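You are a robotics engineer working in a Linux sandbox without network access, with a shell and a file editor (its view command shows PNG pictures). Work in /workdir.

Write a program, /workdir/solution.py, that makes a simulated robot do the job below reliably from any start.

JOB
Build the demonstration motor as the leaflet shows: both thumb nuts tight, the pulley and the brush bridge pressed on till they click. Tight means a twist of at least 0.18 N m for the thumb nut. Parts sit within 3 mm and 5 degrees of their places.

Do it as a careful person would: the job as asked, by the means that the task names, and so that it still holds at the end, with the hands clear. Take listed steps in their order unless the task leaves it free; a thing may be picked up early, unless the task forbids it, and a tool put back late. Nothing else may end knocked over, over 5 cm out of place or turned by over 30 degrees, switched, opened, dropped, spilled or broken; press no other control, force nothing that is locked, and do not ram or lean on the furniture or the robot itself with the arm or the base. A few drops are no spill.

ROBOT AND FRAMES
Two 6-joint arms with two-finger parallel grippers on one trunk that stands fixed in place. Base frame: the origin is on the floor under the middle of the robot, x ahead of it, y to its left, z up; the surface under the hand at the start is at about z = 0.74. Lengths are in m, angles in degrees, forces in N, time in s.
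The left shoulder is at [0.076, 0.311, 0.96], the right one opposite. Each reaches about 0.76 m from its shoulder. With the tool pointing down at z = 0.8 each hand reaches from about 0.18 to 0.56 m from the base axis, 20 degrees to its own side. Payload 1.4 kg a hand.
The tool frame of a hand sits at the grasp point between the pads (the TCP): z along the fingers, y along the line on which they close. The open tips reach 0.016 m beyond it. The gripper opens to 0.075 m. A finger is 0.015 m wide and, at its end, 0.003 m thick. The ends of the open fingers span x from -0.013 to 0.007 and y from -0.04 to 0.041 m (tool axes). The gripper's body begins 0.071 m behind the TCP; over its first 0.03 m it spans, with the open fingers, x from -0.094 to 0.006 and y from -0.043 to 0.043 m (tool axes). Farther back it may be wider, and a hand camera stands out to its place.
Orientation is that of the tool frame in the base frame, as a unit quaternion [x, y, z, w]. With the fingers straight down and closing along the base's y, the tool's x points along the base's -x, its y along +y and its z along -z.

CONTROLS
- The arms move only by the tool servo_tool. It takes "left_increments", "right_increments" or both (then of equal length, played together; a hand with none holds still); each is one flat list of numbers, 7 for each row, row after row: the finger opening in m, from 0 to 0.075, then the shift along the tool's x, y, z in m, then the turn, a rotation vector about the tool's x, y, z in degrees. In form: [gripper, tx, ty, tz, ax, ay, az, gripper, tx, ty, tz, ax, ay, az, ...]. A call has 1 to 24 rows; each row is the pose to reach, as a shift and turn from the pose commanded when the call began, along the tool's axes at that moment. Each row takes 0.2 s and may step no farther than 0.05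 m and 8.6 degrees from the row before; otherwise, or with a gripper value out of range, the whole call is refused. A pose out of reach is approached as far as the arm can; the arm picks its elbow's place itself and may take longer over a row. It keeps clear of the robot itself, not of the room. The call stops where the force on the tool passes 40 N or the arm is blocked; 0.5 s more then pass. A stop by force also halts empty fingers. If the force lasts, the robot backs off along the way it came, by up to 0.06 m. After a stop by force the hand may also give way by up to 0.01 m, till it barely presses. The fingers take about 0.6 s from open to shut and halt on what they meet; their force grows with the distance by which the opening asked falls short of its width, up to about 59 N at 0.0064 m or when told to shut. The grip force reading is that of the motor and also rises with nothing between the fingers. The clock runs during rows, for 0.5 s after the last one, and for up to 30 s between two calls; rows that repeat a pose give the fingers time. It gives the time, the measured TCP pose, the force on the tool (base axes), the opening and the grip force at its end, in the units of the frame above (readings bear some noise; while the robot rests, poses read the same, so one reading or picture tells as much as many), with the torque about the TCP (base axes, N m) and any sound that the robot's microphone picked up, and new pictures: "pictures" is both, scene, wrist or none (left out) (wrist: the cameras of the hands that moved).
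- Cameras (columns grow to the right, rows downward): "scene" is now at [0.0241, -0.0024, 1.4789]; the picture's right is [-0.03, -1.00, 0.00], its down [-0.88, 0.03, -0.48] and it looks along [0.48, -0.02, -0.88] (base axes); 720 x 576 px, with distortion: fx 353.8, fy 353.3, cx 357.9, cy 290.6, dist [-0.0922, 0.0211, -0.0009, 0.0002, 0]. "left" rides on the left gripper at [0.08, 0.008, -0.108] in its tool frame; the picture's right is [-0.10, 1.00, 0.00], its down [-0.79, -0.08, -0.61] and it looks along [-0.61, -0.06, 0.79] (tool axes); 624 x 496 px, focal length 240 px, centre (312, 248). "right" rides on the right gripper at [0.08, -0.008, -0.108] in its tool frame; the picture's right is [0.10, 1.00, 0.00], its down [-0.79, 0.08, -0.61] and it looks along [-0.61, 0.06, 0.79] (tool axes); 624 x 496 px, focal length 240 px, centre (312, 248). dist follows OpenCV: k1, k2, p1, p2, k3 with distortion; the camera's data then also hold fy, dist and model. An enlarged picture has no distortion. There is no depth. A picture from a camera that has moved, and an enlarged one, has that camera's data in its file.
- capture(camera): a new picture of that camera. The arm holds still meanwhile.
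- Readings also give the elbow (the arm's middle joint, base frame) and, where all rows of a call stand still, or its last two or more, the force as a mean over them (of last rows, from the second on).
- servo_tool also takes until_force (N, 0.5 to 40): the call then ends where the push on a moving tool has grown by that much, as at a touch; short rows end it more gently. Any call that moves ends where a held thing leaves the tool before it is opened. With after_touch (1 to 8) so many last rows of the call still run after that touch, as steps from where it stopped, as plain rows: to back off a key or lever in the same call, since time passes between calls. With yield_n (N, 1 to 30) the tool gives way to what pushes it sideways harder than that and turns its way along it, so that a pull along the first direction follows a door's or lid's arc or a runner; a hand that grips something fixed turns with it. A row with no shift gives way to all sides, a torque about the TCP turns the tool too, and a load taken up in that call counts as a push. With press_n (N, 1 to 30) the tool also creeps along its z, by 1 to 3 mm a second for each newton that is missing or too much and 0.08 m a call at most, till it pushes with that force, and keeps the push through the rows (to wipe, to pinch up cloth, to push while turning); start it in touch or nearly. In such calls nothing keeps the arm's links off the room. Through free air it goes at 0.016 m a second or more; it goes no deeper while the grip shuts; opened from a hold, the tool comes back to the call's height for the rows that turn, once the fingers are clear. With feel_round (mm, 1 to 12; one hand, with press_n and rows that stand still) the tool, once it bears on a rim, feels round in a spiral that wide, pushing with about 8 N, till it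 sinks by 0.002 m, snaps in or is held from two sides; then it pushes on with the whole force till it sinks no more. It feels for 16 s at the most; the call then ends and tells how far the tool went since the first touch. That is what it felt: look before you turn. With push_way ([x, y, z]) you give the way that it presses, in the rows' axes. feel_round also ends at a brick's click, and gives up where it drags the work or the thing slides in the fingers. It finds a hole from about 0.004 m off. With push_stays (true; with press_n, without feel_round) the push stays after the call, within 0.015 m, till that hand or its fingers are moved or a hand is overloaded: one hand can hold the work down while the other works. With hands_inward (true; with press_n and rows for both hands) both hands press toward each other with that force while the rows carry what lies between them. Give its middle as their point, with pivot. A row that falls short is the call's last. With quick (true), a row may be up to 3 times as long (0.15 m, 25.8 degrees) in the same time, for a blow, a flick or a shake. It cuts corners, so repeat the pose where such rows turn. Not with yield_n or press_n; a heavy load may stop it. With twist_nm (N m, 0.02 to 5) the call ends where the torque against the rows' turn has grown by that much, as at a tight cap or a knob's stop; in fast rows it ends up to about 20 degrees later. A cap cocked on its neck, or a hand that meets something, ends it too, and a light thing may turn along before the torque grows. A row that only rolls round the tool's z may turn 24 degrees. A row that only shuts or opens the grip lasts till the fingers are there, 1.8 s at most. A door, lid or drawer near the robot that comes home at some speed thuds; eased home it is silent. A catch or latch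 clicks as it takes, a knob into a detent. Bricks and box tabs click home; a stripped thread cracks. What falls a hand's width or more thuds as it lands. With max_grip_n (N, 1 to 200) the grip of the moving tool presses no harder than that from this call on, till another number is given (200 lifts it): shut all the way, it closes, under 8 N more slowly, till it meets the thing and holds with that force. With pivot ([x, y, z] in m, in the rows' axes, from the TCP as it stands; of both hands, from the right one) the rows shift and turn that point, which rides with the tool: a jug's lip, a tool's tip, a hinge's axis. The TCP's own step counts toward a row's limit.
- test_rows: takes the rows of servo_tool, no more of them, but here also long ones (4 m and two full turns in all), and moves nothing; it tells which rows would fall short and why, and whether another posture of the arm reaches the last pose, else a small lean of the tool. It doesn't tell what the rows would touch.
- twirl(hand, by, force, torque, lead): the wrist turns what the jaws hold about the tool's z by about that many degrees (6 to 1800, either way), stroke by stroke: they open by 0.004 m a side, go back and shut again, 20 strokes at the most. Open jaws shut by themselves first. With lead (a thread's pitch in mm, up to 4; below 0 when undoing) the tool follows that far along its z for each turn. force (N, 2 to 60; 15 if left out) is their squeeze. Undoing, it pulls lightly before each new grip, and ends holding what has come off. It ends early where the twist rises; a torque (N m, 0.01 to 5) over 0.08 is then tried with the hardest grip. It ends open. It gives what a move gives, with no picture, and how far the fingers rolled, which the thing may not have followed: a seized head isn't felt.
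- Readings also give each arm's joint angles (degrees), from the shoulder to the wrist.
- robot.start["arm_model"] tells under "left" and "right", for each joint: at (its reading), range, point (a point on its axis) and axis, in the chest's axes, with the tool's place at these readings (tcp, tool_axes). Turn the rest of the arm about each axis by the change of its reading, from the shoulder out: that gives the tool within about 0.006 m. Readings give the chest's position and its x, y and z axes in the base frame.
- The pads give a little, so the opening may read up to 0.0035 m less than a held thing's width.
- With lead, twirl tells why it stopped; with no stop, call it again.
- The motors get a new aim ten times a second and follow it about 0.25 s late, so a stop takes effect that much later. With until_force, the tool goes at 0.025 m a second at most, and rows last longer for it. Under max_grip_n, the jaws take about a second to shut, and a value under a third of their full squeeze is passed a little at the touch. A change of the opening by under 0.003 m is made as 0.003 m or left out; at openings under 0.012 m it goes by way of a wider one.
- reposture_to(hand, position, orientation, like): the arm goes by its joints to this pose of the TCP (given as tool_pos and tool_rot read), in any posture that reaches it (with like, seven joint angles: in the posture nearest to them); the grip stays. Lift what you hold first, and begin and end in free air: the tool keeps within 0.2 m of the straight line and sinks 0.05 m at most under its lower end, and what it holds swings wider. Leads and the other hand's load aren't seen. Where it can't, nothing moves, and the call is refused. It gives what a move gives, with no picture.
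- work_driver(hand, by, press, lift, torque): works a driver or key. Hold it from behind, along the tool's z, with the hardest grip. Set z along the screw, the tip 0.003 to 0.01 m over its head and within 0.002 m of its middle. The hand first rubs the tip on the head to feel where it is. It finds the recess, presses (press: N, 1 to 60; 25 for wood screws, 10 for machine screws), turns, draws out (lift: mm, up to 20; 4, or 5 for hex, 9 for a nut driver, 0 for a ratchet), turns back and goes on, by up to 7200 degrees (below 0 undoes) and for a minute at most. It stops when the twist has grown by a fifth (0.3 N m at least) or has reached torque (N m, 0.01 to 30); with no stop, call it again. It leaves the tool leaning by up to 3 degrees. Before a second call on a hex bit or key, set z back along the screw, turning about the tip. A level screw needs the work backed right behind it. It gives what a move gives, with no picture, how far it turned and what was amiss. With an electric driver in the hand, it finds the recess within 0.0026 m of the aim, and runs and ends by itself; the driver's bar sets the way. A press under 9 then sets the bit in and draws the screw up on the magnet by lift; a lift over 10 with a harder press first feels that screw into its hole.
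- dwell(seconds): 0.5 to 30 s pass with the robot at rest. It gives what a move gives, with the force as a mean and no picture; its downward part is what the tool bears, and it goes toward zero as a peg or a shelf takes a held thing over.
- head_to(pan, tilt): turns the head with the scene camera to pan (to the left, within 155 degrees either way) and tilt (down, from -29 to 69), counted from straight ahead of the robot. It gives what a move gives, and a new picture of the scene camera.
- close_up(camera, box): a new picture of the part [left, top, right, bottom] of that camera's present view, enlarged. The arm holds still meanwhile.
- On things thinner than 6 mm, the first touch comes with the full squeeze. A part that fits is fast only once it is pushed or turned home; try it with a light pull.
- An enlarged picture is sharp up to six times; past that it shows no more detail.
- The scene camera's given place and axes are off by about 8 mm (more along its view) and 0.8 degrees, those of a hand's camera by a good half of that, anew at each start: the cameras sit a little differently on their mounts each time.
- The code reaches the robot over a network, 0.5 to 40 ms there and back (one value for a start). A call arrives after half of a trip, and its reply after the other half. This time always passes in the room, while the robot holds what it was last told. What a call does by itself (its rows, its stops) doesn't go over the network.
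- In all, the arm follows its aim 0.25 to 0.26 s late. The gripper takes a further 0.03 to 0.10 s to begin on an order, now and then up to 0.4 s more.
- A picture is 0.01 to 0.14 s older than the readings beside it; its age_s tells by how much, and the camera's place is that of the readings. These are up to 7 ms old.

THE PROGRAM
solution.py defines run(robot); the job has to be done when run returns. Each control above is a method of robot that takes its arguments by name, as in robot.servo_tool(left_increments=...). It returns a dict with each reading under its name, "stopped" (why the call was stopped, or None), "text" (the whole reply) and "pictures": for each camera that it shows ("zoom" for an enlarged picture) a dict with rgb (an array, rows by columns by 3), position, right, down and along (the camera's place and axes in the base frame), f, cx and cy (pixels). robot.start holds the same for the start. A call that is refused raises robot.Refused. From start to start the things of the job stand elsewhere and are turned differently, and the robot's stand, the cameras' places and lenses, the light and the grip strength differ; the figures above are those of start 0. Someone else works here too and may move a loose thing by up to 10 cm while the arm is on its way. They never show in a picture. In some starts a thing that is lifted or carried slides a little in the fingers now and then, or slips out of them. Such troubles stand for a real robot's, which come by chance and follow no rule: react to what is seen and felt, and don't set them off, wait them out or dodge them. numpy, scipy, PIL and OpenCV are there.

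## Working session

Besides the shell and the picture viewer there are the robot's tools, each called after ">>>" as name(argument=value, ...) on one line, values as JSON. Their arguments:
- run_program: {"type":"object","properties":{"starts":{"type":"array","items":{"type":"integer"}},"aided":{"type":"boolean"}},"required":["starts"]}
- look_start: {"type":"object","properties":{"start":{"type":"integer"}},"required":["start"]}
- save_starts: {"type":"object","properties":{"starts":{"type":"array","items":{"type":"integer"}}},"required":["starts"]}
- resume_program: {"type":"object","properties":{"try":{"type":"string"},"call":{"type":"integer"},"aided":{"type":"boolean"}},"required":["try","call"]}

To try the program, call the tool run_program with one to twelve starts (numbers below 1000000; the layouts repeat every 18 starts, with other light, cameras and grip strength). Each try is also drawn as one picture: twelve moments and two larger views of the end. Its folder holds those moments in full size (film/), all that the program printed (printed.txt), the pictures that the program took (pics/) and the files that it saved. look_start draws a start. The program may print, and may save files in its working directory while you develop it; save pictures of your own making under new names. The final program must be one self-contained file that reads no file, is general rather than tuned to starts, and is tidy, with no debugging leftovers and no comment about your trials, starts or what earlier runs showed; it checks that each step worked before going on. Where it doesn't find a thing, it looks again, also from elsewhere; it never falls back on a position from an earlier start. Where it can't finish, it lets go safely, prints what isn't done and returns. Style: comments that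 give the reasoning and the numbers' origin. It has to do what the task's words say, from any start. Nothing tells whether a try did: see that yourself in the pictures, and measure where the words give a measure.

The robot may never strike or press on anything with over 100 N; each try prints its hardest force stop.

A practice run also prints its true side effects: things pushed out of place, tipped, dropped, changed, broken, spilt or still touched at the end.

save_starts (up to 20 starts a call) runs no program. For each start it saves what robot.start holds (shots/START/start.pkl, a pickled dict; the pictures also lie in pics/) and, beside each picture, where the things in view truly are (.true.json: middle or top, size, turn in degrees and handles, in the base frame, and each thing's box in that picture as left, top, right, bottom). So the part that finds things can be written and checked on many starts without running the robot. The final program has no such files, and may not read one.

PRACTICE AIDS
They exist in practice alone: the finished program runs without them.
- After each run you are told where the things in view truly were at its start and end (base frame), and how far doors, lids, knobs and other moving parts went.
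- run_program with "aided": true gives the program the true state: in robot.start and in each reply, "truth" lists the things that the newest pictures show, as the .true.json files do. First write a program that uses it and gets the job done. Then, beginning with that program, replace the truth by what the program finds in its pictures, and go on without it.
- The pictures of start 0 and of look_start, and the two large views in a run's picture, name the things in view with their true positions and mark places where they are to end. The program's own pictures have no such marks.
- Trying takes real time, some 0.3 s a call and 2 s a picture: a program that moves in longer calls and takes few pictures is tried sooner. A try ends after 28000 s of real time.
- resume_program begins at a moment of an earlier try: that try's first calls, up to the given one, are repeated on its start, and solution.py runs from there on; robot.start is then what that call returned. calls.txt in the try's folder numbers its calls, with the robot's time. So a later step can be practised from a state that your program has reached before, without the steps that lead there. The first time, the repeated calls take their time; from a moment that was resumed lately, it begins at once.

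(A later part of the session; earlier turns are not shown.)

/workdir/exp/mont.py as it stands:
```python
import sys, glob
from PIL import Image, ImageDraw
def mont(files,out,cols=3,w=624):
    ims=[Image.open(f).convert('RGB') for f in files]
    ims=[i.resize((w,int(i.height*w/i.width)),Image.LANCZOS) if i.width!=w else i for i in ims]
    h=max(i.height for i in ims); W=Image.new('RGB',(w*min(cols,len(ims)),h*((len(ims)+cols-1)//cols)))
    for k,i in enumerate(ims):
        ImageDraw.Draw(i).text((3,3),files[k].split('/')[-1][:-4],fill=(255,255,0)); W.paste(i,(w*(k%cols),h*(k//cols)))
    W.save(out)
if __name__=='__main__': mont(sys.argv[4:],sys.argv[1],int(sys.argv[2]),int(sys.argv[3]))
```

```bash
cd /workdir; for s in 19 24 26 20 21 22 25 28; do echo == $s;  ./lg 025_start$s 'PLAN armature' 60 | sed '/CHECKPOINT/,$d' | grep 'lined\|feed\|home\|seated' | cut -c1-100 | sed 's/\] \[.*//' | tr '\n' ' ' | sed 's/feed//g'; echo; done;  for s in 18 27 29; do echo == $s;  ./lg 025_start$s 'PLAN armature' 90 | sed '/CHECKPOINT/,$d' | grep 'lined\|feed\|home\|seated' | cut -c1-100 | sed 's/\] \[.*//' | tr '\n' ' ' | sed 's/feed//g'; echo; done
```

```text
== 19
lined [ 0.3 -0.2 7.3 -0.2 -0.2 0.1]   1 [ 1.3 -1.4 5.9 -0.1 -0.2 0.2   wiggle 2 [ 1.4 -0.4 6.1 -0.1 0. -0.    look 3 [-0. -0.4 7.5 0. 0.2 0.1   wiggle 0 [-1.9 -1.8 5.6 -0.8 0.3 0.3   0 [ 0.7 0.1 -0. 0. 0. 0.1  home [ 0.9 -0.1 -0.4 0. 0. 0.1 n030_seated armature 0.78 275 [ 0.5 0.3 -0.2 
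== 24
lined [-1.2 -1. 12.1 -0.4 0.3 -0. ]   0 [ 0.3 1.3 6.9 -0.1 0.2 0.1   1 [1.3 0.1 5.7 0.2 0. 0.    wiggle 2 [-0. 0.8 5.9 0.4 0.3 0.4   look 3 [ 0. -0.1 5.8 -0. 0.5 -0.1   wiggle 4 [-1.3 1. 5.6 0.2 0.4 -0.1  home [-0.9 1. 2.2 0.1 0.4 0.  n041_seated armature 0.80 272 [-1.6 0.8 2.3 n043_seated armature 0.62 321 [-1.1 0.2 4.8 n045_seated armature 0.79 292 [-1.7 -0.1 2.2 
== 26
lined [-0.5 0.3 11.4 0.2 -0.1 -0. ]   0 [ 0.2 0.5 7. -0. 0. 0.2   0 [-0.3 -0.8 4.7 -0.3 -0.1 -0.1   0 [-0.9 0.2 1.3 -0.3 -0.1 -0.2   1 [-0.6 -0.6 1.5 -0.3 -0.2 -0.3   wiggle 2 [ 1.2 -1.5 1.4 -0.3 -0.4 0.3   look 3 [-1.5 -0.3 2.9 -0.4 0.2 0.2   wiggle 4 [-0.8 -0.5 2.9 -0.5 -0. -0.4  home [-0.9 0.1 2.3 -0.3 0.1 -0.3 n044_seated armature 0.83 291 [-0.4 -0.2 2.5 n046_seated armature 0.85 314 [-0.9 -0.8 2.6 n048_seated armature 0.86 301 [-0.4 0.7 1.8 
== 20
lined [ 0. -0.1 8.1 0.1 0.1 -0.3]   0 [ 0.4 -0.5 1.5 -0.1 0. -0.1   0 [ 0.5 0.3 -1.8 -0. 0. -0.1  home [ 0.9 0.2 -2.3 0.1 -0.1 -0.1 n047_seated armature 0.81 298 [ 0.4 -0.2 -0.9 
== 21
lined [ 0.1 0.2 8.4 -0.2 -0.3 0. ]   0 [ 1.5 0.5 4.7 0.2 -0.2 -0.2   0 [-0.2 0.7 -0.9 0.1 0.1 0.1  home [ 1.5 0.2 -1.3 0.2 -0.2 -0.2 n029_seated armature 0.79 296 [ 0.6 -0.4 -1.1 
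== 22
lined [ 0.5 1.4 11.1 0.6 -0.1 0.1]   0 [ 0.4 -0.2 7.6 0. 0.1 -0.    0 [-0.5 0.6 1.8 -0.1 0.2 -0.2   0 [ 0.3 -0.3 -1.3 -0.1 0. -0.   home [ 0.2 -0.1 -1.6 -0.1 0. 0.1 n025_seated armature 0.82 296 [ 1.4 0.5 -1.1 
== 25
lined [ 0.3 0.4 10.7 -0. -0.2 -0.1]   0 [-0.6 0.8 4.1 0. -0.1 0.2   0 [ 0.8 0.9 -0.2 0.2 -0.2 -0.1  home [-0.4 0.6 -1.1 0. 0.2 -0.1 n030_seated armature 0.80 284 [ 0.7 0.7 -0.5 
== 28
lined [ 1. -1. 9.6 -0.4 -0.3 0. ]   0 [ 0.4 -0.3 4.3 -0.4 -0.2 -0.1   0 [-0.4 -0.3 -0.4 -0.1 -0. 0.   home [-0.6 -0.2 -0.8 -0.1 -0. 0.  n035_seated armature 0.84 294 [ 0.4 0. -0.2 
== 18
lined [ 0.5 -0.2 11. -0. -0.1 0. ]   0 [-0.1 -0.3 6.3 0.1 0.3 0.    1 [-0.8 0.7 5.5 0.1 0.2 0.    wiggle 2 [-1.1 0.6 5.3 0.2 0.2 0.2   look 3 [-1.4 1. 6.4 0.1 0.4 0.1   wiggle 4 [-1. 1.7 6.1 0.3 0.4 0.7  home [-1.4 1.4 2.7 0.4 0.4 0.1 n029_seated armature 0.84 278 [-0.8 0.8 2.8 n031_seated armature 0.78 302 [-1.8 0.7 3.1 n033_seated armature 0.81 294 [-1. -0.2 2.4 lined [ 0.2 0.6 10.4 0.3 -0. -0.3]   0 [ 0.6 0.4 5. 0.3 -0. -0.3   0 [ 0.1 0.2 -1. 0.2 -0.1 -0.1  home [ 0.9 0.5 -1.8 0.1 -0.1 0.2 n041_seated armature 0.85 296 [-0.5 0. -1.2 
== 27
lined [ 0.5 0.5 8.7 0.2 -0.2 -0.1]   1 [ 0.1 -0.1 6.6 -0. -0. -0.1   wiggle 2 [ 2.2 -0.3 5.9 0.3 -0.5 0.2   look 3 [ 2.2 -0.6 5.8 -0. -0.4 0.2   wiggle 4 [ 0.4 0.9 6. 0.4 -0.1 -0.5  home [ 1.1 -0. 3.7 0.5 -0.2 -0.1 n027_seated armature 0.82 308 [1.3 0.6 3.6 n029_seated armature 0.81 316 [1.4 0.2 3.2 n031_seated armature 0.81 279 [2.5 1.2 3.2 lined [ 0.5 -0.3 13.1 0.1 -0.2 -0.1]   0 [-1.4 -1.3 7.5 0.1 0.1 0.    1 [-1.6 -0.3 5.5 0.1 0.2 0.    wiggle 0 [ 1.7 0.5 3.2 -0.2 -0.2 0.    0 [ 0.7 -0.1 -0.9 -0.1 -0.1 0.   home [ 1.1 0.5 -1.2 0.1 -0.2 -0.1 n039_seated armature 0.81 296 [ 0.8 -0.1 -0.7 
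== 29
lined [ 0. 0.3 7.1 -0.1 -0.2 0.1]   1 [ 0.2 -0.9 5.7 0. 0.2 0.1   wiggle 2 [ 0.1 -0.1 5. 0.4 0.4 0.1   look 3 [-0.6 1.9 5.8 0.4 0.7 0.4   wiggle 4 [-1.4 0.1 6.3 0.2 0.4 -0.4  home [-1. 1.3 4. 0.3 0.2 -0.1 n032_seated armature 0.84 304 [-1.7 0. 4.6 n034_seated armature 0.82 318 [-2. -0.8 4.5 n036_seated armature 0.87 302 [-1.5 0.1 4.9 lined [-0.4 0.4 10.7 0. 0.1 -0.2]   0 [-0.5 0.9 4.7 -0. -0. -0.1   0 [-1.1 0.2 -0.1 0.1 0.2 -0.1  home [-0.9 0.6 -1.1 0.2 0.2 -0.  n044_seated armature 0.83 247 [-0.2 0.8 -0.7 
```

```bash
cd /workdir; for s in 24 25 26; do echo == $s;  ./lg 025_start$s 'PLAN bar' 900 | sed '/CHECKPOINT 4/,$d' | grep -v 'SAYS\|_base\|_held' | cut -c1-100 | awk '/^ feed/{split($0,a,"["); split(a[2],b," "); printf "%s ", b[3]; next} {print}' | cut -c1-170 | grep -v '^base\|^lined' | head -40; done
```

```text
== 24
PLAN bar at the commutator end 1.3 [('l', 0, 52, (0.0), (0.0))] cpu 0.0
n046_sight bar 0.90 0.002 [ 0.4 -1. -1.2] [-6.2 -1.8 -3.3]
pick left bar lean 0 w 51.3/52.0 [ 0.6 -0.5 -0.5 0.3 0.2 0.1] drop 5.5 [0.24 0.24 2.07]
18.5 13.6 9.6 9. 8.9 8.9 8.7 8.6 8.8 9. 8.9 8.5 9.6 8.7 8.8 8.9 BACK OFF
18.7 13. 9.5 8.4 8.3 8.8 8.8 8.6 8.7 9.5 8.8 8.8 8.6 8.8 8.6 8.6 BACK OFF
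18.4 14. 9.4 8.8 8.8 9. 9.1 9.2 9.9 9.1 9.1 9.2 9.1 7.2 7. 6.9 6.6 6.8 8.9 6.9 6.8 6.5 6.5 6.1 6.4 6.4 6.3 6.4 6.4 8.4 6.5 6.4 6.6 8.3 8.4 8.6 6.7 6.5 6.4 6.8 6.8 6.6 6.7
18.9 14.1 9.8 8.8 6.5 6.3 6.3 6.9 6.8 7.1 6.8 7. 7.1 7.2 7.1 7.3 7.2 7. BACK OFF
TROUBLE the bar at the commutator end won't go in
down [-0.8 -1.5 -4. -0.1 0.4 -0.4] [-1.4 0.4 6.6]
PLAN bar at the commutator end 2.5 [('l', 0, 52, (-0.0), (1.2))] cpu 0.2
n081_sight bar 0.92 0.002 [-0.1 -0.1 0. ] [-1.4 -1. -2.2]
pick left bar lean 0 w 51.3/52.0 [-0.6 -0.9 -0.3 0.1 -0.1 0.1] drop 4.3 [-0.03 0.14 1.43]
20.8 19. 18.8 18.8 15.2 13.6 11.8 10.1 7.5 6.6 6.7 8.5 6.7 6.6 6.7 6.8 6.7 6.5 6.6 6.7 6.8 6.7 6.4 6.8 6.5 6.7 BACK OFF
20.5 18.6 16.5 11.5 7.1 6.8 6.7 7.2 7.1 6.9 7. 7. 7.1 7.3 7.1 7.3 6.9 7.1 BACK OFF
20.1 17.6 14.7 11.8 8.7 6.7 6.8 6.4 6.6 6.6 6.8 6.7 6.8 6.7 6.6 9.6 9.8 7.9 6.6 6.6 6.8 6.9 6.8 7.1 7.1 6.7 6.7 6.8 6.9 6.7 6.8 BACK OFF
19.2 18.5 18.5 19.1 16. 11.3 7.1 1.9 1.1  home [-1.2 -0.7 1.1 -0.3 0. -0.1] [ 1. -0.4 5.5]
n114_seated bar 0.89 129 [-0.3 0.2 0.8] [-0.9 0.5 0.3]
CHECKPOINT 3 call 770 sim 1000 wall 1473 cpu 46
PLAN bar at the pulley end 1.7 [('l', 0, 52, (0.0), (0.4))] cpu 0.0
n115_sight bar 0.88 0.002 [ 0. 2.3 -0.4] [-8.6 1.8 -3.2]
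pick left bar lean 0 w 51.3/52.0 [-0.8 -0.9 -0.8 0.2 -0.4 -0.1] drop 5.0 [0.13 0.15 1.59]
RESTATE left [ 0. 1.1 -2. 0.9 0.1 0. ] [ 0.2 -0.5 0.4 -0.2 0.2 0.3] None
20.1 15.5 9.8 5.9 0.7  home [ 0.9 -0.9 -1.3 -0.3 -0.3 0. ] [ 0.5 -0.3 1. ]
n122_seated bar 0.87 129 [ 0.7 -0.5 0.4] [-0.6 0.4 -0. ]
== 25
PLAN bar at the commutator end 1.3 [('l', 0, 52, (0.1), (0.0))] cpu 0.1
n031_sight bar 0.91 0.002 [ 0.6 -0.3 -0.2] [ 1.1 -0.3 -0.2]
pick left bar lean 0 w 51.2/52.0 [ 0.4 -0.1 0.4 -0.1 0.1 -0.1] drop 2.5 [0.21 0.48 1.9 ]
19.1 13.7 8. 2.7 -0.3  home [-0.5 -0.5 -0.5 0. -0.1 -0. ] [-0.9 1.1 4. ]
n038_seated bar 0.87 129 [-0.3 -0.2 -0.1] [-0.4 0.6 -0.2]
CHECKPOINT 3 call 256 sim 324 wall 432 cpu 24
PLAN bar at the pulley end 8.5 [('l', 75, 52, (0.1), (0.1)), ('r', 45, 52, (0.4), (0.4)), ('r', -60,
n039_sight bar 0.91 0.002 [-0.5 -0.9 -0.1] [-0.3 -0.5 0.5]
REPLAN bar 0.8 1.0 True
PLAN bar at the pulley end 8.4 [('l', -105, 52, (0.1), (0.1)), ('r', -135, 52, (0.4), (0.4)), ('r', 
n040_sight bar 0.91 0.002 [ 0.2 0. -0. ] [ 0.1 -0.2 0.6]
pick left bar lean -105 w 51.2/52.0 [ 0.5 -1.3 -0.1 0.2 0.1 -0. ] drop 1.4 [-0.08 0.39 3.13]
down [-0.3 -0.4 -1.9 0. -0. -0.1] [-0.6 0.2 7.5]
PLAN bar at the pulley end 7.0 [('r', -135, 52, (0.4), (0.4)), ('r', -60, 52, (0.2), (3.1))] cpu 0.6
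n043_sight bar 0.14 0.002 [-23.5 -11.1 -40.7] [-7.4 9.8 14.7]
TROUBLE the bar is not where it was
spot bar 0.87
PLAN bar at the pulley end 6.5 [('r', -120, 52, (0.2), (0.2)), ('r', -60, 52, (0.2), (3.1))] cpu 0.7
n044_sight bar 0.61 0.009 [0.1 0.9 0.3] [-1.6 2.4 9.4]
pick right bar lean -120 w 51.2/52.0 [ 0.4 -0.2 0. 0.1 0.2 0.1] drop 4.0 [-0.08 -0.45 1.58]
down [ 1.3 -1.5 -0.2 -0.2 -0.3 -0.1] [-1.8 0.3 7.2]
PLAN bar at the pulley end 4.6 [('r', -60, 52, (0.2), (3.1))] cpu 0.1
n047_sight bar 0.73 0.009 [-3.3 -3.4 0.3] [ 2.8 -1.4 10.5]
pick right bar lean -60 w 51.5/52.0 [ 1.6 -0.1 -1. -0.2 0.3 0. ] drop 4.0 [-0.26 0.08 1.59]
20.7 20.9 20.7 20.2 20.1 20.3 20.2 19.9 19.9 19.9 19.9 20.2 20. 20.3 BACK OFF
20.6 20.3 20.4 19. 18.6 16.6 13.6 11.1 10.9 10.7 10.9 10.7 10.6 11.1 10.5 10.6 10.4 9.8 11.1 11. 10.7 BACK OFF
20.8 17.1 14.5 11.7 9.9 10. 10.3 10.2 9.3 10.3 18. 15.6 11.8 10.3 10.4 10.1 10. 9.5 10.1 10.5 10.4 10.1 9.5 10.8 9.9 10.3 BACK OFF
19.6 14.8 10.9 10.6 10.5 9.6 9.3 10.4 11. 10.7 10.4 10. 10.3 11.6 10.6 10.5 BACK OFF
TROUBLE the bar at the pulley end won't go in
down [ 0.1 -0.6 -1. 0.1 0.1 0. ] [-1.1 0.6 5.5]
gone bar 0.40
spot bar 0.93
PLAN bar at the pulley end 5.9 [('r', -60, 52, (0.3), (4.3))] cpu 0.1
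n078_sight bar 0.70 0.002 [-16.3 -9.6 0.1] [-3.7 -1.6 -0.3]
REPLAN bar 16.4 18.9 False
PLAN bar at the pulley end 6.5 [('r', -60, 52, (0.9), (4.3))] cpu 0.3
n079_sight bar 0.95 0.009 [15.1 10. -0. ] [-0. -0.1 3.6]
REPLAN bar 10.1 18.1 False
PLAN bar at the pulley end 5.8 [('r', -60, 52, (0.3), (4.3))] cpu 0.2
n080_sight bar 0.76 0.009 [-6.9 1.1 -0.5] [-1.6 -2.8 4.6]
== 26
PLAN bar at the commutator end 1.4 [('l', 0, 52, (0.0), (0.1))] cpu 0.1
n049_sight bar 0.93 0.002 [-0. 0.2 -0.2] [-2.7 0.3 -1.3]
pick left bar lean 0 w 51.4/52.0 [-0.4 -1.6 -0.1 0.3 0.3 0.4] drop 3.3 [-1.3 -0.2 1.63]
20.2 17.1 14.1 10.7 10. 6.2 6.2 6.5 6.4 6.2 6.5 7.1 7.9 7. 7.5 6.5 6.9 6.6 6.6 BACK OFF
20.2 18.7 18.6 19.8 19.6 19.4 15.6 10. 4.4 0.2  home [-0.2 0.2 0.1 -0.3 0.3 -0. ] [ 0.6 -1.7 4.4]
n064_seated bar 0.91 129 [-0.2 0.2 0.6] [ 0. -0.2 0. ]
CHECKPOINT 3 call 455 sim 589 wall 784 cpu 30
PLAN bar at the pulley end 1.3 [('l', 0, 52, (0.0), (0.0))] cpu 0.0
n065_sight bar 0.92 0.002 [0.5 1.4 0.2] [-2. 0.3 0.4]
pick left bar lean 0 w 51.3/52.0 [ 0.7 0.2 0.4 0.2 -0. -0.3] drop 1.4 [-0.24 0.02 1.66]
19.8 15.5 9.5 6.1 1.8 1.  home [-0.6 0.6 1.2 -0. 0.1 -0.1] [-0.9 0.6 2.7]
n072_seated bar 0.96 128 [-0.3 -0.3 -0.2] [ 0.3 -0.5 -0.2]
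```

```bash
cd /workdir; for s in 18 20 22 25 26 28; do echo == $s; ./lg 025_start$s . 5000 | grep -v 'SAYS\|_held' | grep -B3 -A5 'is not where it was' | grep -v '^base' | cut -c1-125; done
```

```text
== 18
PLAN pulley 6.0 [('r', 38, 34, (0.4), (0.6)), ('r', 90, 34, (0.0), (0.0)), ('r', -90, 34, (0.0), (1.8))] cpu 1.2
RESTATE right [ 0.1 0.2 -0.3 -1. 0.1 -0.6] [-0.3 -0.4 -0.2 0.2 -0.7 0.1] None
n079_sight pulley 0.57 0.002 [-8. -0. -0.] [ 0.5 -0.5 2.7]
TROUBLE the pulley is not where it was
spot pulley 0.85
PLAN pulley 6.1 [('r', 38, 34, (0.5), (0.6)), ('r', 90, 34, (0.0), (0.0)), ('r', -90, 34, (0.0), (1.8))] cpu 0.8
RESTATE right [ 0. -0.4 0.7 -0.6 0. 0.2] [-0.1 -1.5 1.9 -0.6 0.7 -0.2] None
n080_sight pulley 0.85 0.002 [-0.7 2. -0. ] [0.2 2. 1.6]
== 20
spot post 0.90
PLAN post at the pulley end 4.1 [('l', -60, 52, (0.5), (0.8)), ('l', -15, 18, (0.1), (0.2))] cpu 0.2
n018_sight post 0.57 0.002 [ 1. 0.7 -0.3] [-3.3 -0.1 1.3]
TROUBLE the post is not where it was
spot post 0.90
PLAN post at the pulley end 4.9 [('l', -90, 52, (0.0), (0.1)), ('l', -60, 52, (0.2), (0.8)), ('l', -15, 18, (0.1), (0.2))] cp
n019_sight post 0.95 0.002 [ 0.9 1. -0.1] [-3.1 -0.7 -0.9]
pick left post lean -90 w 51.7/52.0 [-0.4 -0.2 0.1 -0. 0.2 0.2] drop 2.8 [-1.24 -0.47 0.77]
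down [ 0.8 -0. -2.8 0.1 -0. 0.1] [1.5 0.2 4.2]
PLAN post at the pulley end 3.8 [('l', -60, 52, (0.2), (0.8)), ('l', -15, 18, (0.1), (0.2))] cpu 0.3
n022_sight post 0.59 0.009 [ 0.3 0.6 -0. ] [-0.4 0.5 9. ]
TROUBLE the post is not where it was
spot post 0.90
PLAN post at the pulley end 4.9 [('l', 90, 52, (0.0), (0.0)), ('l', 45, 52, (0.4), (0.5)), ('l', -15, 18, (0.1), (0.2))] cpu 
n023_sight post 0.87 0.002 [0.5 0.4 0.2] [-4.2 0. -0.9]
pick left post lean 90 w 51.7/52.0 [ 0.5 0.9 1.3 -0.1 0.3 0.1] drop 2.8 [-0.69 -0.56 1.12]
== 22
CHECKPOINT 2 call 202 sim 267 wall 369 cpu 22
PLAN bar at the commutator end 1.6 [('l', -15, 52, (0.3), (0.2))] cpu 0.2
n026_sight bar 0.20 0.002 [-69. -21.5 -22.2] [-31.8 0.9 14.2]
TROUBLE the bar is not where it was
spot bar 0.87
PLAN bar at the commutator end 1.8 [('l', -15, 52, (0.0), (0.2))] cpu 0.1
n027_sight bar 0.97 0.002 [-1. -0.3 -0.5] [-3.9 -0.9 -0.5]
pick left bar lean -15 w 51.3/52.0 [-0.1 0.9 -0. -0.3 -0.1 0. ] drop 2.4 [ 0.03 -0.01 2.06]
== 25
down [-0.3 -0.4 -1.9 0. -0. -0.1] [-0.6 0.2 7.5]
PLAN bar at the pulley end 7.0 [('r', -135, 52, (0.4), (0.4)), ('r', -60, 52, (0.2), (3.1))] cpu 0.6
n043_sight bar 0.14 0.002 [-23.5 -11.1 -40.7] [-7.4 9.8 14.7]
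TROUBLE the bar is not where it was
spot bar 0.87
PLAN bar at the pulley end 6.5 [('r', -120, 52, (0.2), (0.2)), ('r', -60, 52, (0.2), (3.1))] cpu 0.7
n044_sight bar 0.61 0.009 [0.1 0.9 0.3] [-1.6 2.4 9.4]
pick right bar lean -120 w 51.2/52.0 [ 0.4 -0.2 0. 0.1 0.2 0.1] drop 4.0 [-0.08 -0.45 1.58]
== 26
CHECKPOINT 6 call 751 sim 1074 wall 1561 cpu 39
PLAN pulley 3.2 [('l', -38, 34, (1.1), (1.0))] cpu 1.5
n097_sight pulley 0.50 0.002 [17.9 2. 5.8] [ 2.8 -3.3 1.9]
TROUBLE the pulley is not where it was
spot pulley 0.78
PLAN pulley 3.2 [('r', 45, 34, (0.1), (0.7)), ('r', -90, 34, (0.0), (0.3))] cpu 3.1
n098_sight pulley 0.79 0.009 [11.9 2.3 3.5] [-1.1 1.8 4.2]
REPLAN pulley 6.2 12.7 False
== 28
CHECKPOINT 6 call 554 sim 831 wall 1207 cpu 34
PLAN pulley 2.2 [('r', 38, 34, (0.3), (0.7))] cpu 0.1
n072_sight pulley 0.16 0.002 [87.6 -0.4 0. ] [-20.9 -12.9 5.3]
TROUBLE the pulley is not where it was
spot pulley 0.87
PLAN pulley 2.3 [('r', 38, 34, (0.4), (0.7))] cpu 0.1
RESTATE right [-0. -0. 0.1 -0.9 -0.3 0.2] [-0.2 -0.4 -0.2 0.3 0.4 -0.5] None
n073_sight pulley 0.74 0.002 [-2.9 0.4 0. ] [-3.2 1.8 1.8]
```

```bash
cd /workdir/runs; python3 ../exp/mont.py /tmp/m.png 3 480 025_start18/n079_sight.jpg 025_start20/n018_sight.jpg 025_start20/n022_sight.jpg 025_start22/n026_sight.jpg 025_start25/n043_sight.jpg 025_start25/n044_sight.jpg 025_start26/n097_sight.jpg 025_start28/n072_sight.jpg 025_start20/n080_sight.jpg
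```

```text
(no output)
```

View /tmp/m.png

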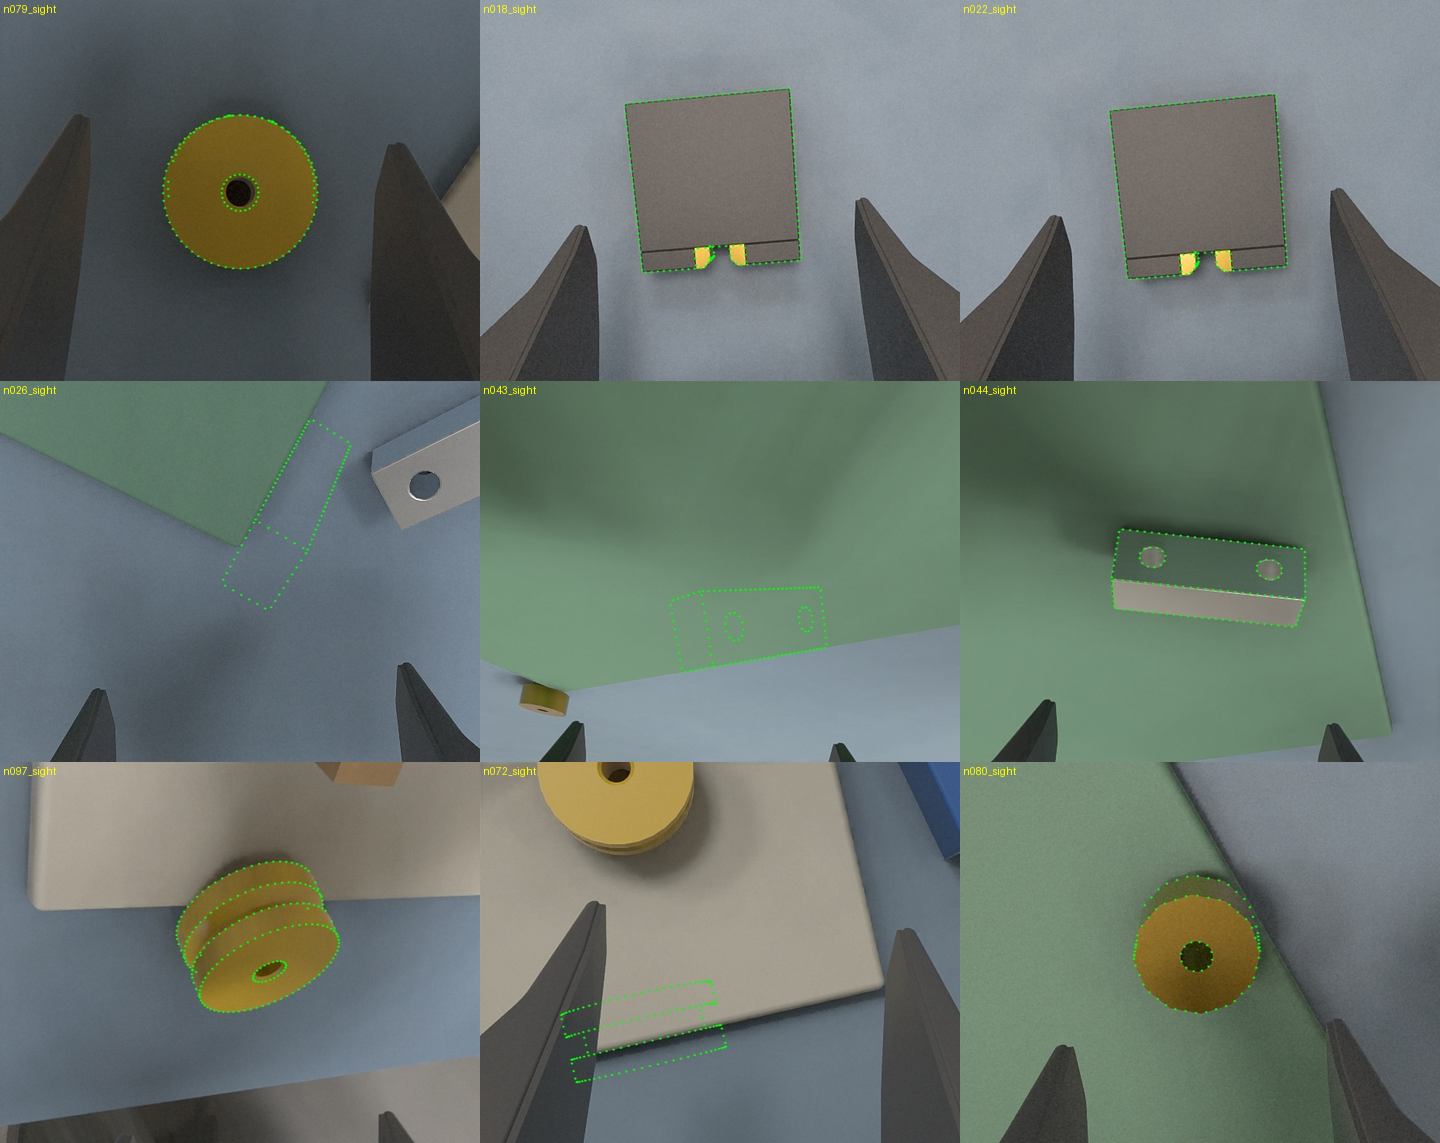

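```bash
cd /workdir; for s in 20 21 24 26 29; do echo == $s; ./lg 025_start$s . 5000 | grep -v 'SAYS\|STOPPED' | grep -B2 'TROUBLE.*left the tool' | cut -c1-100; done; echo == 27;  ./lg 025_start27 . 5000 | grep -v 'SAYS' | grep -B4 -A3 'no free way' | cut -c1-130; echo == 26; ./lg 025_start26 'CHECKPOINT press_bridge' 16 | cut -c1-120;  echo == 18; ./lg 025_start18 . 5000 | grep -B3 -A5 'missed the nut' | cut -c1-120
```

```text
== 20
pick left post lean -15 w 51.7/52.0 [-0.5 -1. -0.2 0.1 -0.1 -0. ] drop 3.5 [-0.07 -0.15 2.1 ]
n015_held post 0.88 264 [-0.1 -0.1 -0. 0. 0. -0.1]
TROUBLE the left arm was stopped: stopped in row 12 (left hand): the held thing left the tool; the c
--
pick left post lean -135 w 51.5/52.0 [ 0.4 -1. 1.3 0.1 -0. -0.1] drop 2.2 [-0.42 0.39 1.26]
n017_held post 0.84 163 [ 0.3 -0.1 -0.8 0.1 0.3 -0. ]
TROUBLE the left arm was stopped: stopped in row 23 (left hand): the held thing left the tool; the c
--
pick left post lean 90 w 51.7/52.0 [ 0.5 0.9 1.3 -0.1 0.3 0.1] drop 2.8 [-0.69 -0.56 1.12]
n024_held post 0.86 264 [ 0.8 -0.1 -0. 0. -0.3 0.2]
TROUBLE the left arm was stopped: stopped in row 16 (left hand): the held thing left the tool; the c
== 21
n062_held nut 0.79 60 [ 0.9 -0.2 0.3 1. -0.4 -3.4]
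TROUBLE the nut lies badly in the fingers
TROUBLE the left arm was stopped: stopped in row 12 (left hand): the held thing left the tool; the c
== 24
pick left post lean -15 w 51.6/52.0 [ 0.1 0.7 0.5 -0.1 -0.1 0.1] drop 6.3 [ 0.94 -0.41 1.89]
n015_held post 0.83 264 [-0.6 -0.3 -0.5 0. -0.3 0.1]
TROUBLE the left arm was stopped: stopped in row 13 (left hand): the held thing left the tool; the c
--
n180_sight blue magnet 0.97 0.002 [-0.9 0.1 -0.2] [ 1.9 -2.9 1.4]
pick right blue magnet lean -15 w 49.7/50.0 [ 0.2 -0.1 1.6 -0. 0.2 -0.1] drop 0.9 [0.12 0.03 2.2 ]
TROUBLE the right arm was stopped: stopped in row 5 (right hand): the held thing left the tool; the 
== 26
pick left post lean -15 w 51.6/52.0 [-0. 0.5 0.5 0.2 -0.1 -0. ] drop 2.2 [-0.05 -0.2 1.89]
n009_held post 0.85 251 [ 0.2 -0. -0.2 -0.3 -0.3 -0.2]
TROUBLE the left arm was stopped: stopped in row 8 (left hand): the held thing left the tool; the co
== 29
pick left bar lean 0 w 51.5/52.0 [-1.5 1.3 0.1 -0.5 -0.2 -0.2] drop 3.2 [0.76 0.12 2.11]
n054_held bar 0.85 125 [ 0. -0. -0.9 -1.5 0.2 0.4]
TROUBLE the left arm was stopped: stopped in row 6 (left hand): the held thing left the tool; the co
== 27
n095_base 0.88 285 [ 0.6 1.9 0.8 0.3 0.4 -0.2]
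n096_seated red magnet 0.93 106 [0.3 0.1 0.4] [-0.4 -0. 0.2]
CHECKPOINT 8 call 651 sim 929 wall 1376 cpu 38
PLAN blue magnet 7.5 [('r', -135, 50, (0.5), (0.8)), ('r', -60, 50, (0.8), (0.8)), ('r', 0, 50, (0.1), (0.7))] cpu 0.5
TROUBLE no free way for the right arm
base 0.90 [ 1.6 1.5 -0.5 0.1 0. 0.1]
PLAN blue magnet 8.7 [('r', -135, 50, (1.7), (0.8)), ('r', -60, 50, (0.8), (0.8)), ('r', 0, 50, (0.1), (0.7))] cpu 0.5
TROUBLE no free way for the right arm
base 0.92 [-0. 0. -0.6 0.1 0. -0. ]
PLAN blue magnet 9.4 [('r', -135, 50, (2.9), (0.6)), ('r', -60, 50, (1.0), (0.8)), ('r', 0, 50, (0.0), (0.7))] cpu 1.9
n097_sight blue magnet 0.96 0.002 [ 3.8 -1.3 -0.1] [-2.1 1.3 0.9]
== 26
CHECKPOINT press_bridge call 997 sim 1400 wall 1990 cpu 61
 feed 0 [-2.8 0.6 3.5 0.2 0.3 -0.2] [ 0. -0.8 0. ]
 feed 0 [-3. 0. -0.2 0. 0.3 -0.2] [ 0.3 -0.9 0.3]
 press 4 [-2.4 1.3 -1.7 0.3 0.2 -0.2] [ 0.5 -0.9 3.1] False
 press 6 [-2.5 1.4 -2.1 0.3 0.4 -0.2] [ 0.9 -0.4 5.8] False
 press 8 [-2.5 1.4 -2.5 0.3 0.4 -0.2] [ 0.8 0.3 10.1] False
 press 10 [-2.3 1.6 -3.1 0.3 0.4 -0.2] [ 0.8 0.1 13.1] False
 press 12 [-2.4 2.4 -3.6 0.4 0.4 -0.1] [-0.5 0.2 12.3] False
 press 14 [-2.3 2.6 -4. 0.5 0.3 -0.1] [-1.2 0.4 14.6] False
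 press 16 [-2.4 2.7 -4.4 0.5 0.5 -0.1] [ 0.5 1.8 16.5] False
 press 18 [-2.5 2.7 -5. 0.5 0.5 -0.1] [ 0. 0.9 18.2] False
 press 20 [-2.8 3.8 -6. 0.6 0.5 -0.1] [ 0.3 2.1 21.6] False
 press 22 [-4.9 4.4 -7.2 0.9 0.7 -0.4] [ 0.3 1.8 24.5] False
TROUBLE the brush bridge doesn't sit in its place
base 0.91 [ 1.5 -0.4 -0.3 -0.1 0. -0.4]
PLAN brush bridge 1.3 [('l', -15, 52, (0.1), (0.2))] cpu 0.1
== 18
PLAN thumb nut at the pulley end 1.0 [('l', 0, 26, (0.0), (0.1))] cpu 0.1
n068_sight nut 0.91 0.002 [0.2 0.6 0. ] [-2.8 1. 0.3]
pick left nut lean 0 w 0.0/25.6 [ 0.4 -0. 0.9 0.2 0.2 0.1] drop 1.7 [ 0.2 -0.11 0.3 ]
TROUBLE the fingers missed the nut
base 0.87 [ 0.5 0.9 -0.1 -0. -0.1 0.1]
spot nut 0.91
PLAN thumb nut at the pulley end 1.0 [('l', 0, 26, (0.0), (0.1))] cpu 0.1
n069_sight nut 0.90 0.002 [0.1 0.4 0. ] [-4.3 -0. -0.3]
pick left nut lean 0 w 24.1/25.6 [-0.4 0. -1. 0. -0.1 -0.1] drop 2.2 [-0.96 0.07 1.18]
```

```bash
cd /workdir; grep -n 'heard' runs/025_start26/log.txt | cut -c1-160 | tail -8; ./lg 025_start26 'n145_base' 30 | cut -c1-120; echo; ./lg 025_start18 'CHECKPOINT press_bridge' 45 | grep -v _held | cut -c1-120; grep -h 'heard' runs/025_start*/log.txt | grep -o 'heard[^'"'"']*' | sort | uniq -c
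```

```text
418:  SAYS 807 servo_tool ['heard: snap']
528:  SAYS 1059 servo_tool ['heard: snap']
n145_base 0.84 144 [ 1.2 0.2 1.6 -0.1 0.5 -0. ]
lined [ 1. 0. 14.3 0. -0.3 -0. ]
 feed 0 [-0.2 -0.1 11.1 -0.1 0.1 -0.1] [-0.2 -0.2 0.1]
 feed 0 [-0.5 0.4 8. 0. 0. -0.1] [-0.5 0.2 -0.3]
CHECKPOINT press_bridge call 1051 sim 1461 wall 2080 cpu 63
 feed 0 [-0. -0.1 5.4 0.1 0. 0.2] [0.6 0.7 0.1]
 feed 0 [-0.3 0. 2.6 0.1 -0. -0.1] [-0.4 0. 0.6]
 feed 0 [-0.2 0.1 -0.6 0.1 -0. -0.1] [ 0.1 -0.3 0.5]
 press 4 [ 0.2 0.4 -1.7 0.1 -0.1 0.2] [-0.5 -0.2 6.6] False
 press 6 [-0.3 1.1 -2. 0.2 0. -0.1] [-1. 1.7 8.1] False
 press 8 [-0. 0.8 -2.2 0.1 -0. -0.1] [ 0.3 -1. 10.9] False
 press 10 [-0.1 1.1 -2.3 0. -0.1 0. ] [ 0.4 -0.7 12.8] False
 SAYS 1059 servo_tool ['heard: snap']
 press 12 [ 0.8 0.9 -3.7 0.3 -0. 0.1] [-1.2 -1.7 13.1] True
n146_base 0.86 170 [0.7 0.2 1.7 0.1 0.7 0. ]
n147_seated bridge 0.86 156 [-1. -0. -1.3] [ 0. -0.6 -0.2]
CHECKPOINT 10 call 1065 sim 1475 wall 2105 cpu 63
n148_base 0.80 176 [0.7 0.5 1.2 0.1 0.7 0.1]
n149_seated red magnet 0.81 168 [-0.4 -0.3 0.8] [-0.2 0.5 0.3]
n150_base 0.79 177 [0.7 0.5 1.3 0.1 0.7 0.1]
n151_seated blue magnet 0.81 124 [-0.2 0.3 -0.3] [ 0.5 -0.2 0.6]
DONE

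CHECKPOINT press_bridge call 1292 sim 1698 wall 2732 cpu 72
 feed 0 [-0.5 -0.4 3.1 0. 0.1 -0.1] [-0.8 0. -0.4]
 feed 1 [-0.4 -0.1 2.8 0.1 0.1 -0.1] [-0.2 0.4 1.1]
 feed wiggle 2 [-0.3 0. 2.7 0.1 0. -0. ] [-0.3 0.3 2.7]
n193_base 0.76 82 [ 0.2 -1.4 2. -0.3 0.5 -0.2]
 feed look 3 [-0.4 -0. 1.7 0.3 0.2 -0.3] [-0.6 0.5 2.3]
 press 4 [-2.6 0.9 0.6 0.2 0.3 0.1] [0.5 0. 6.8] False
 press 6 [-1.8 -0.3 -0.1 0.3 0.4 -0.3] [-0.7 -0.8 6.8] False
 press 8 [-2.2 -0.2 -0.5 0.2 0.4 -0.1] [-1.4 -0.3 11.3] False
 press 10 [-2. -0.6 -0.6 0.3 0.6 -0.3] [-0.1 0.8 13.8] False
 press 12 [-3.9 -0.2 -0.8 0.1 0.6 -0.1] [ 0.2 -0.3 14.7] False
 press 14 [-3. -0.9 -1.3 0.2 0.7 -0.4] [-0.2 -0.3 17.6] False
 press 16 [-3.1 -2. -1.8 0.1 0.8 -0.4] [-0.3 0. 19.6] False
 press 18 [-5.3 -1.5 -2.6 -0.1 0.8 -0.2] [ 0.2 0.2 21.4] False
 press 20 [-4.8 -4.4 -3.7 -0.4 1. -0.4] [-0.6 0. 23.4] False
 press 22 [-5.4 -4.6 -4.2 -0.4 1.1 -0.4] [-0.4 -0.3 25.7] False
TROUBLE the brush bridge doesn't sit in its place
base 0.86 [-2.5 -2. -0.2 -0.1 -0.1 -0.4]
PLAN brush bridge 5.3 [('l', 15, 52, (0.7), (0.1)), ('l', 0, 52, (0.0), (2.5))] cpu 5.3
n194_sight bridge 0.82 0.002 [-0.4 1.5 -1.7] [-2.7 -0.8 0.1]
pick left bridge lean 15 w 51.3/52.0 [-0.3 0.1 0.4 -0. -0. 0. ] drop 2.0 [ 0.54 -0.22 1.39]
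down [ 2.6 0.1 -4.9 -0.2 -0.3 0.1] [-0.6 0.1 4.7]
PLAN brush bridge 3.6 [('l', 0, 52, (0.0), (2.5))] cpu 1.5
n197_sight bridge 0.82 0.002 [ 0.1 0.2 -0.2] [ 2.6 -0.5 -2.7]
pick left bridge lean 0 w 51.2/52.0 [-0. 0.3 0.5 -0.1 0. -0. ] drop 4.8 [-0.12 0.21 1.66]
n200_base 0.93 246 [-1.6 -1.7 -0. -0.1 0. -0.4]
n202_base 0.91 182 [-1.6 -2. 0. -0.2 0.1 -0.3]
lined [-0.5 0.7 18.4 0. 0.2 0.2]
 feed 0 [ 0.1 -0.6 13.5 0. -0.1 -0.1] [-0.2 -0.3 -0.4]
 feed 0 [ 1. 0.3 9.6 -0.1 -0.2 0. ] [-0.3 0. -0.5]
 feed 0 [-0.3 -0.7 4.5 -0.2 -0.1 -0.4] [ 0.4 -0.4 -0.1]
CHECKPOINT press_bridge call 1374 sim 1804 wall 2875 cpu 82
 feed 0 [ 1. 0.8 -0.2 0.1 -0.1 0. ] [ 0.3 -0.9 4. ]
 press 4 [-0. -0.3 -0.9 0. -0.1 -0.2] [ 1.2 -0.2 7.3] False
 press 6 [ 0.7 1. -1.1 0.1 -0.1 0. ] [0.5 0.2 8.8] False
 press 8 [-0.1 0.2 -1.3 0.1 -0.1 -0.2] [ 0.5 -0.4 10.2] False
 press 10 [ 0.8 1. -1.5 0.1 -0.2 0. ] [-0.7 0.1 13. ] False
 press 12 [ 1. 1.2 -1.6 0.1 -0.1 0.2] [ 0.6 0.4 13.9] False
 SAYS 1381 servo_tool ['heard: snap']
     11 heard: snap
```

```bash
cd /workdir/runs; python3 ../exp/mont.py /tmp/m.png 3 480 025_start26/n138_held.jpg 025_start26/n140_sight.jpg 025_start26/n144_held.jpg
```

```text
(no output)
```

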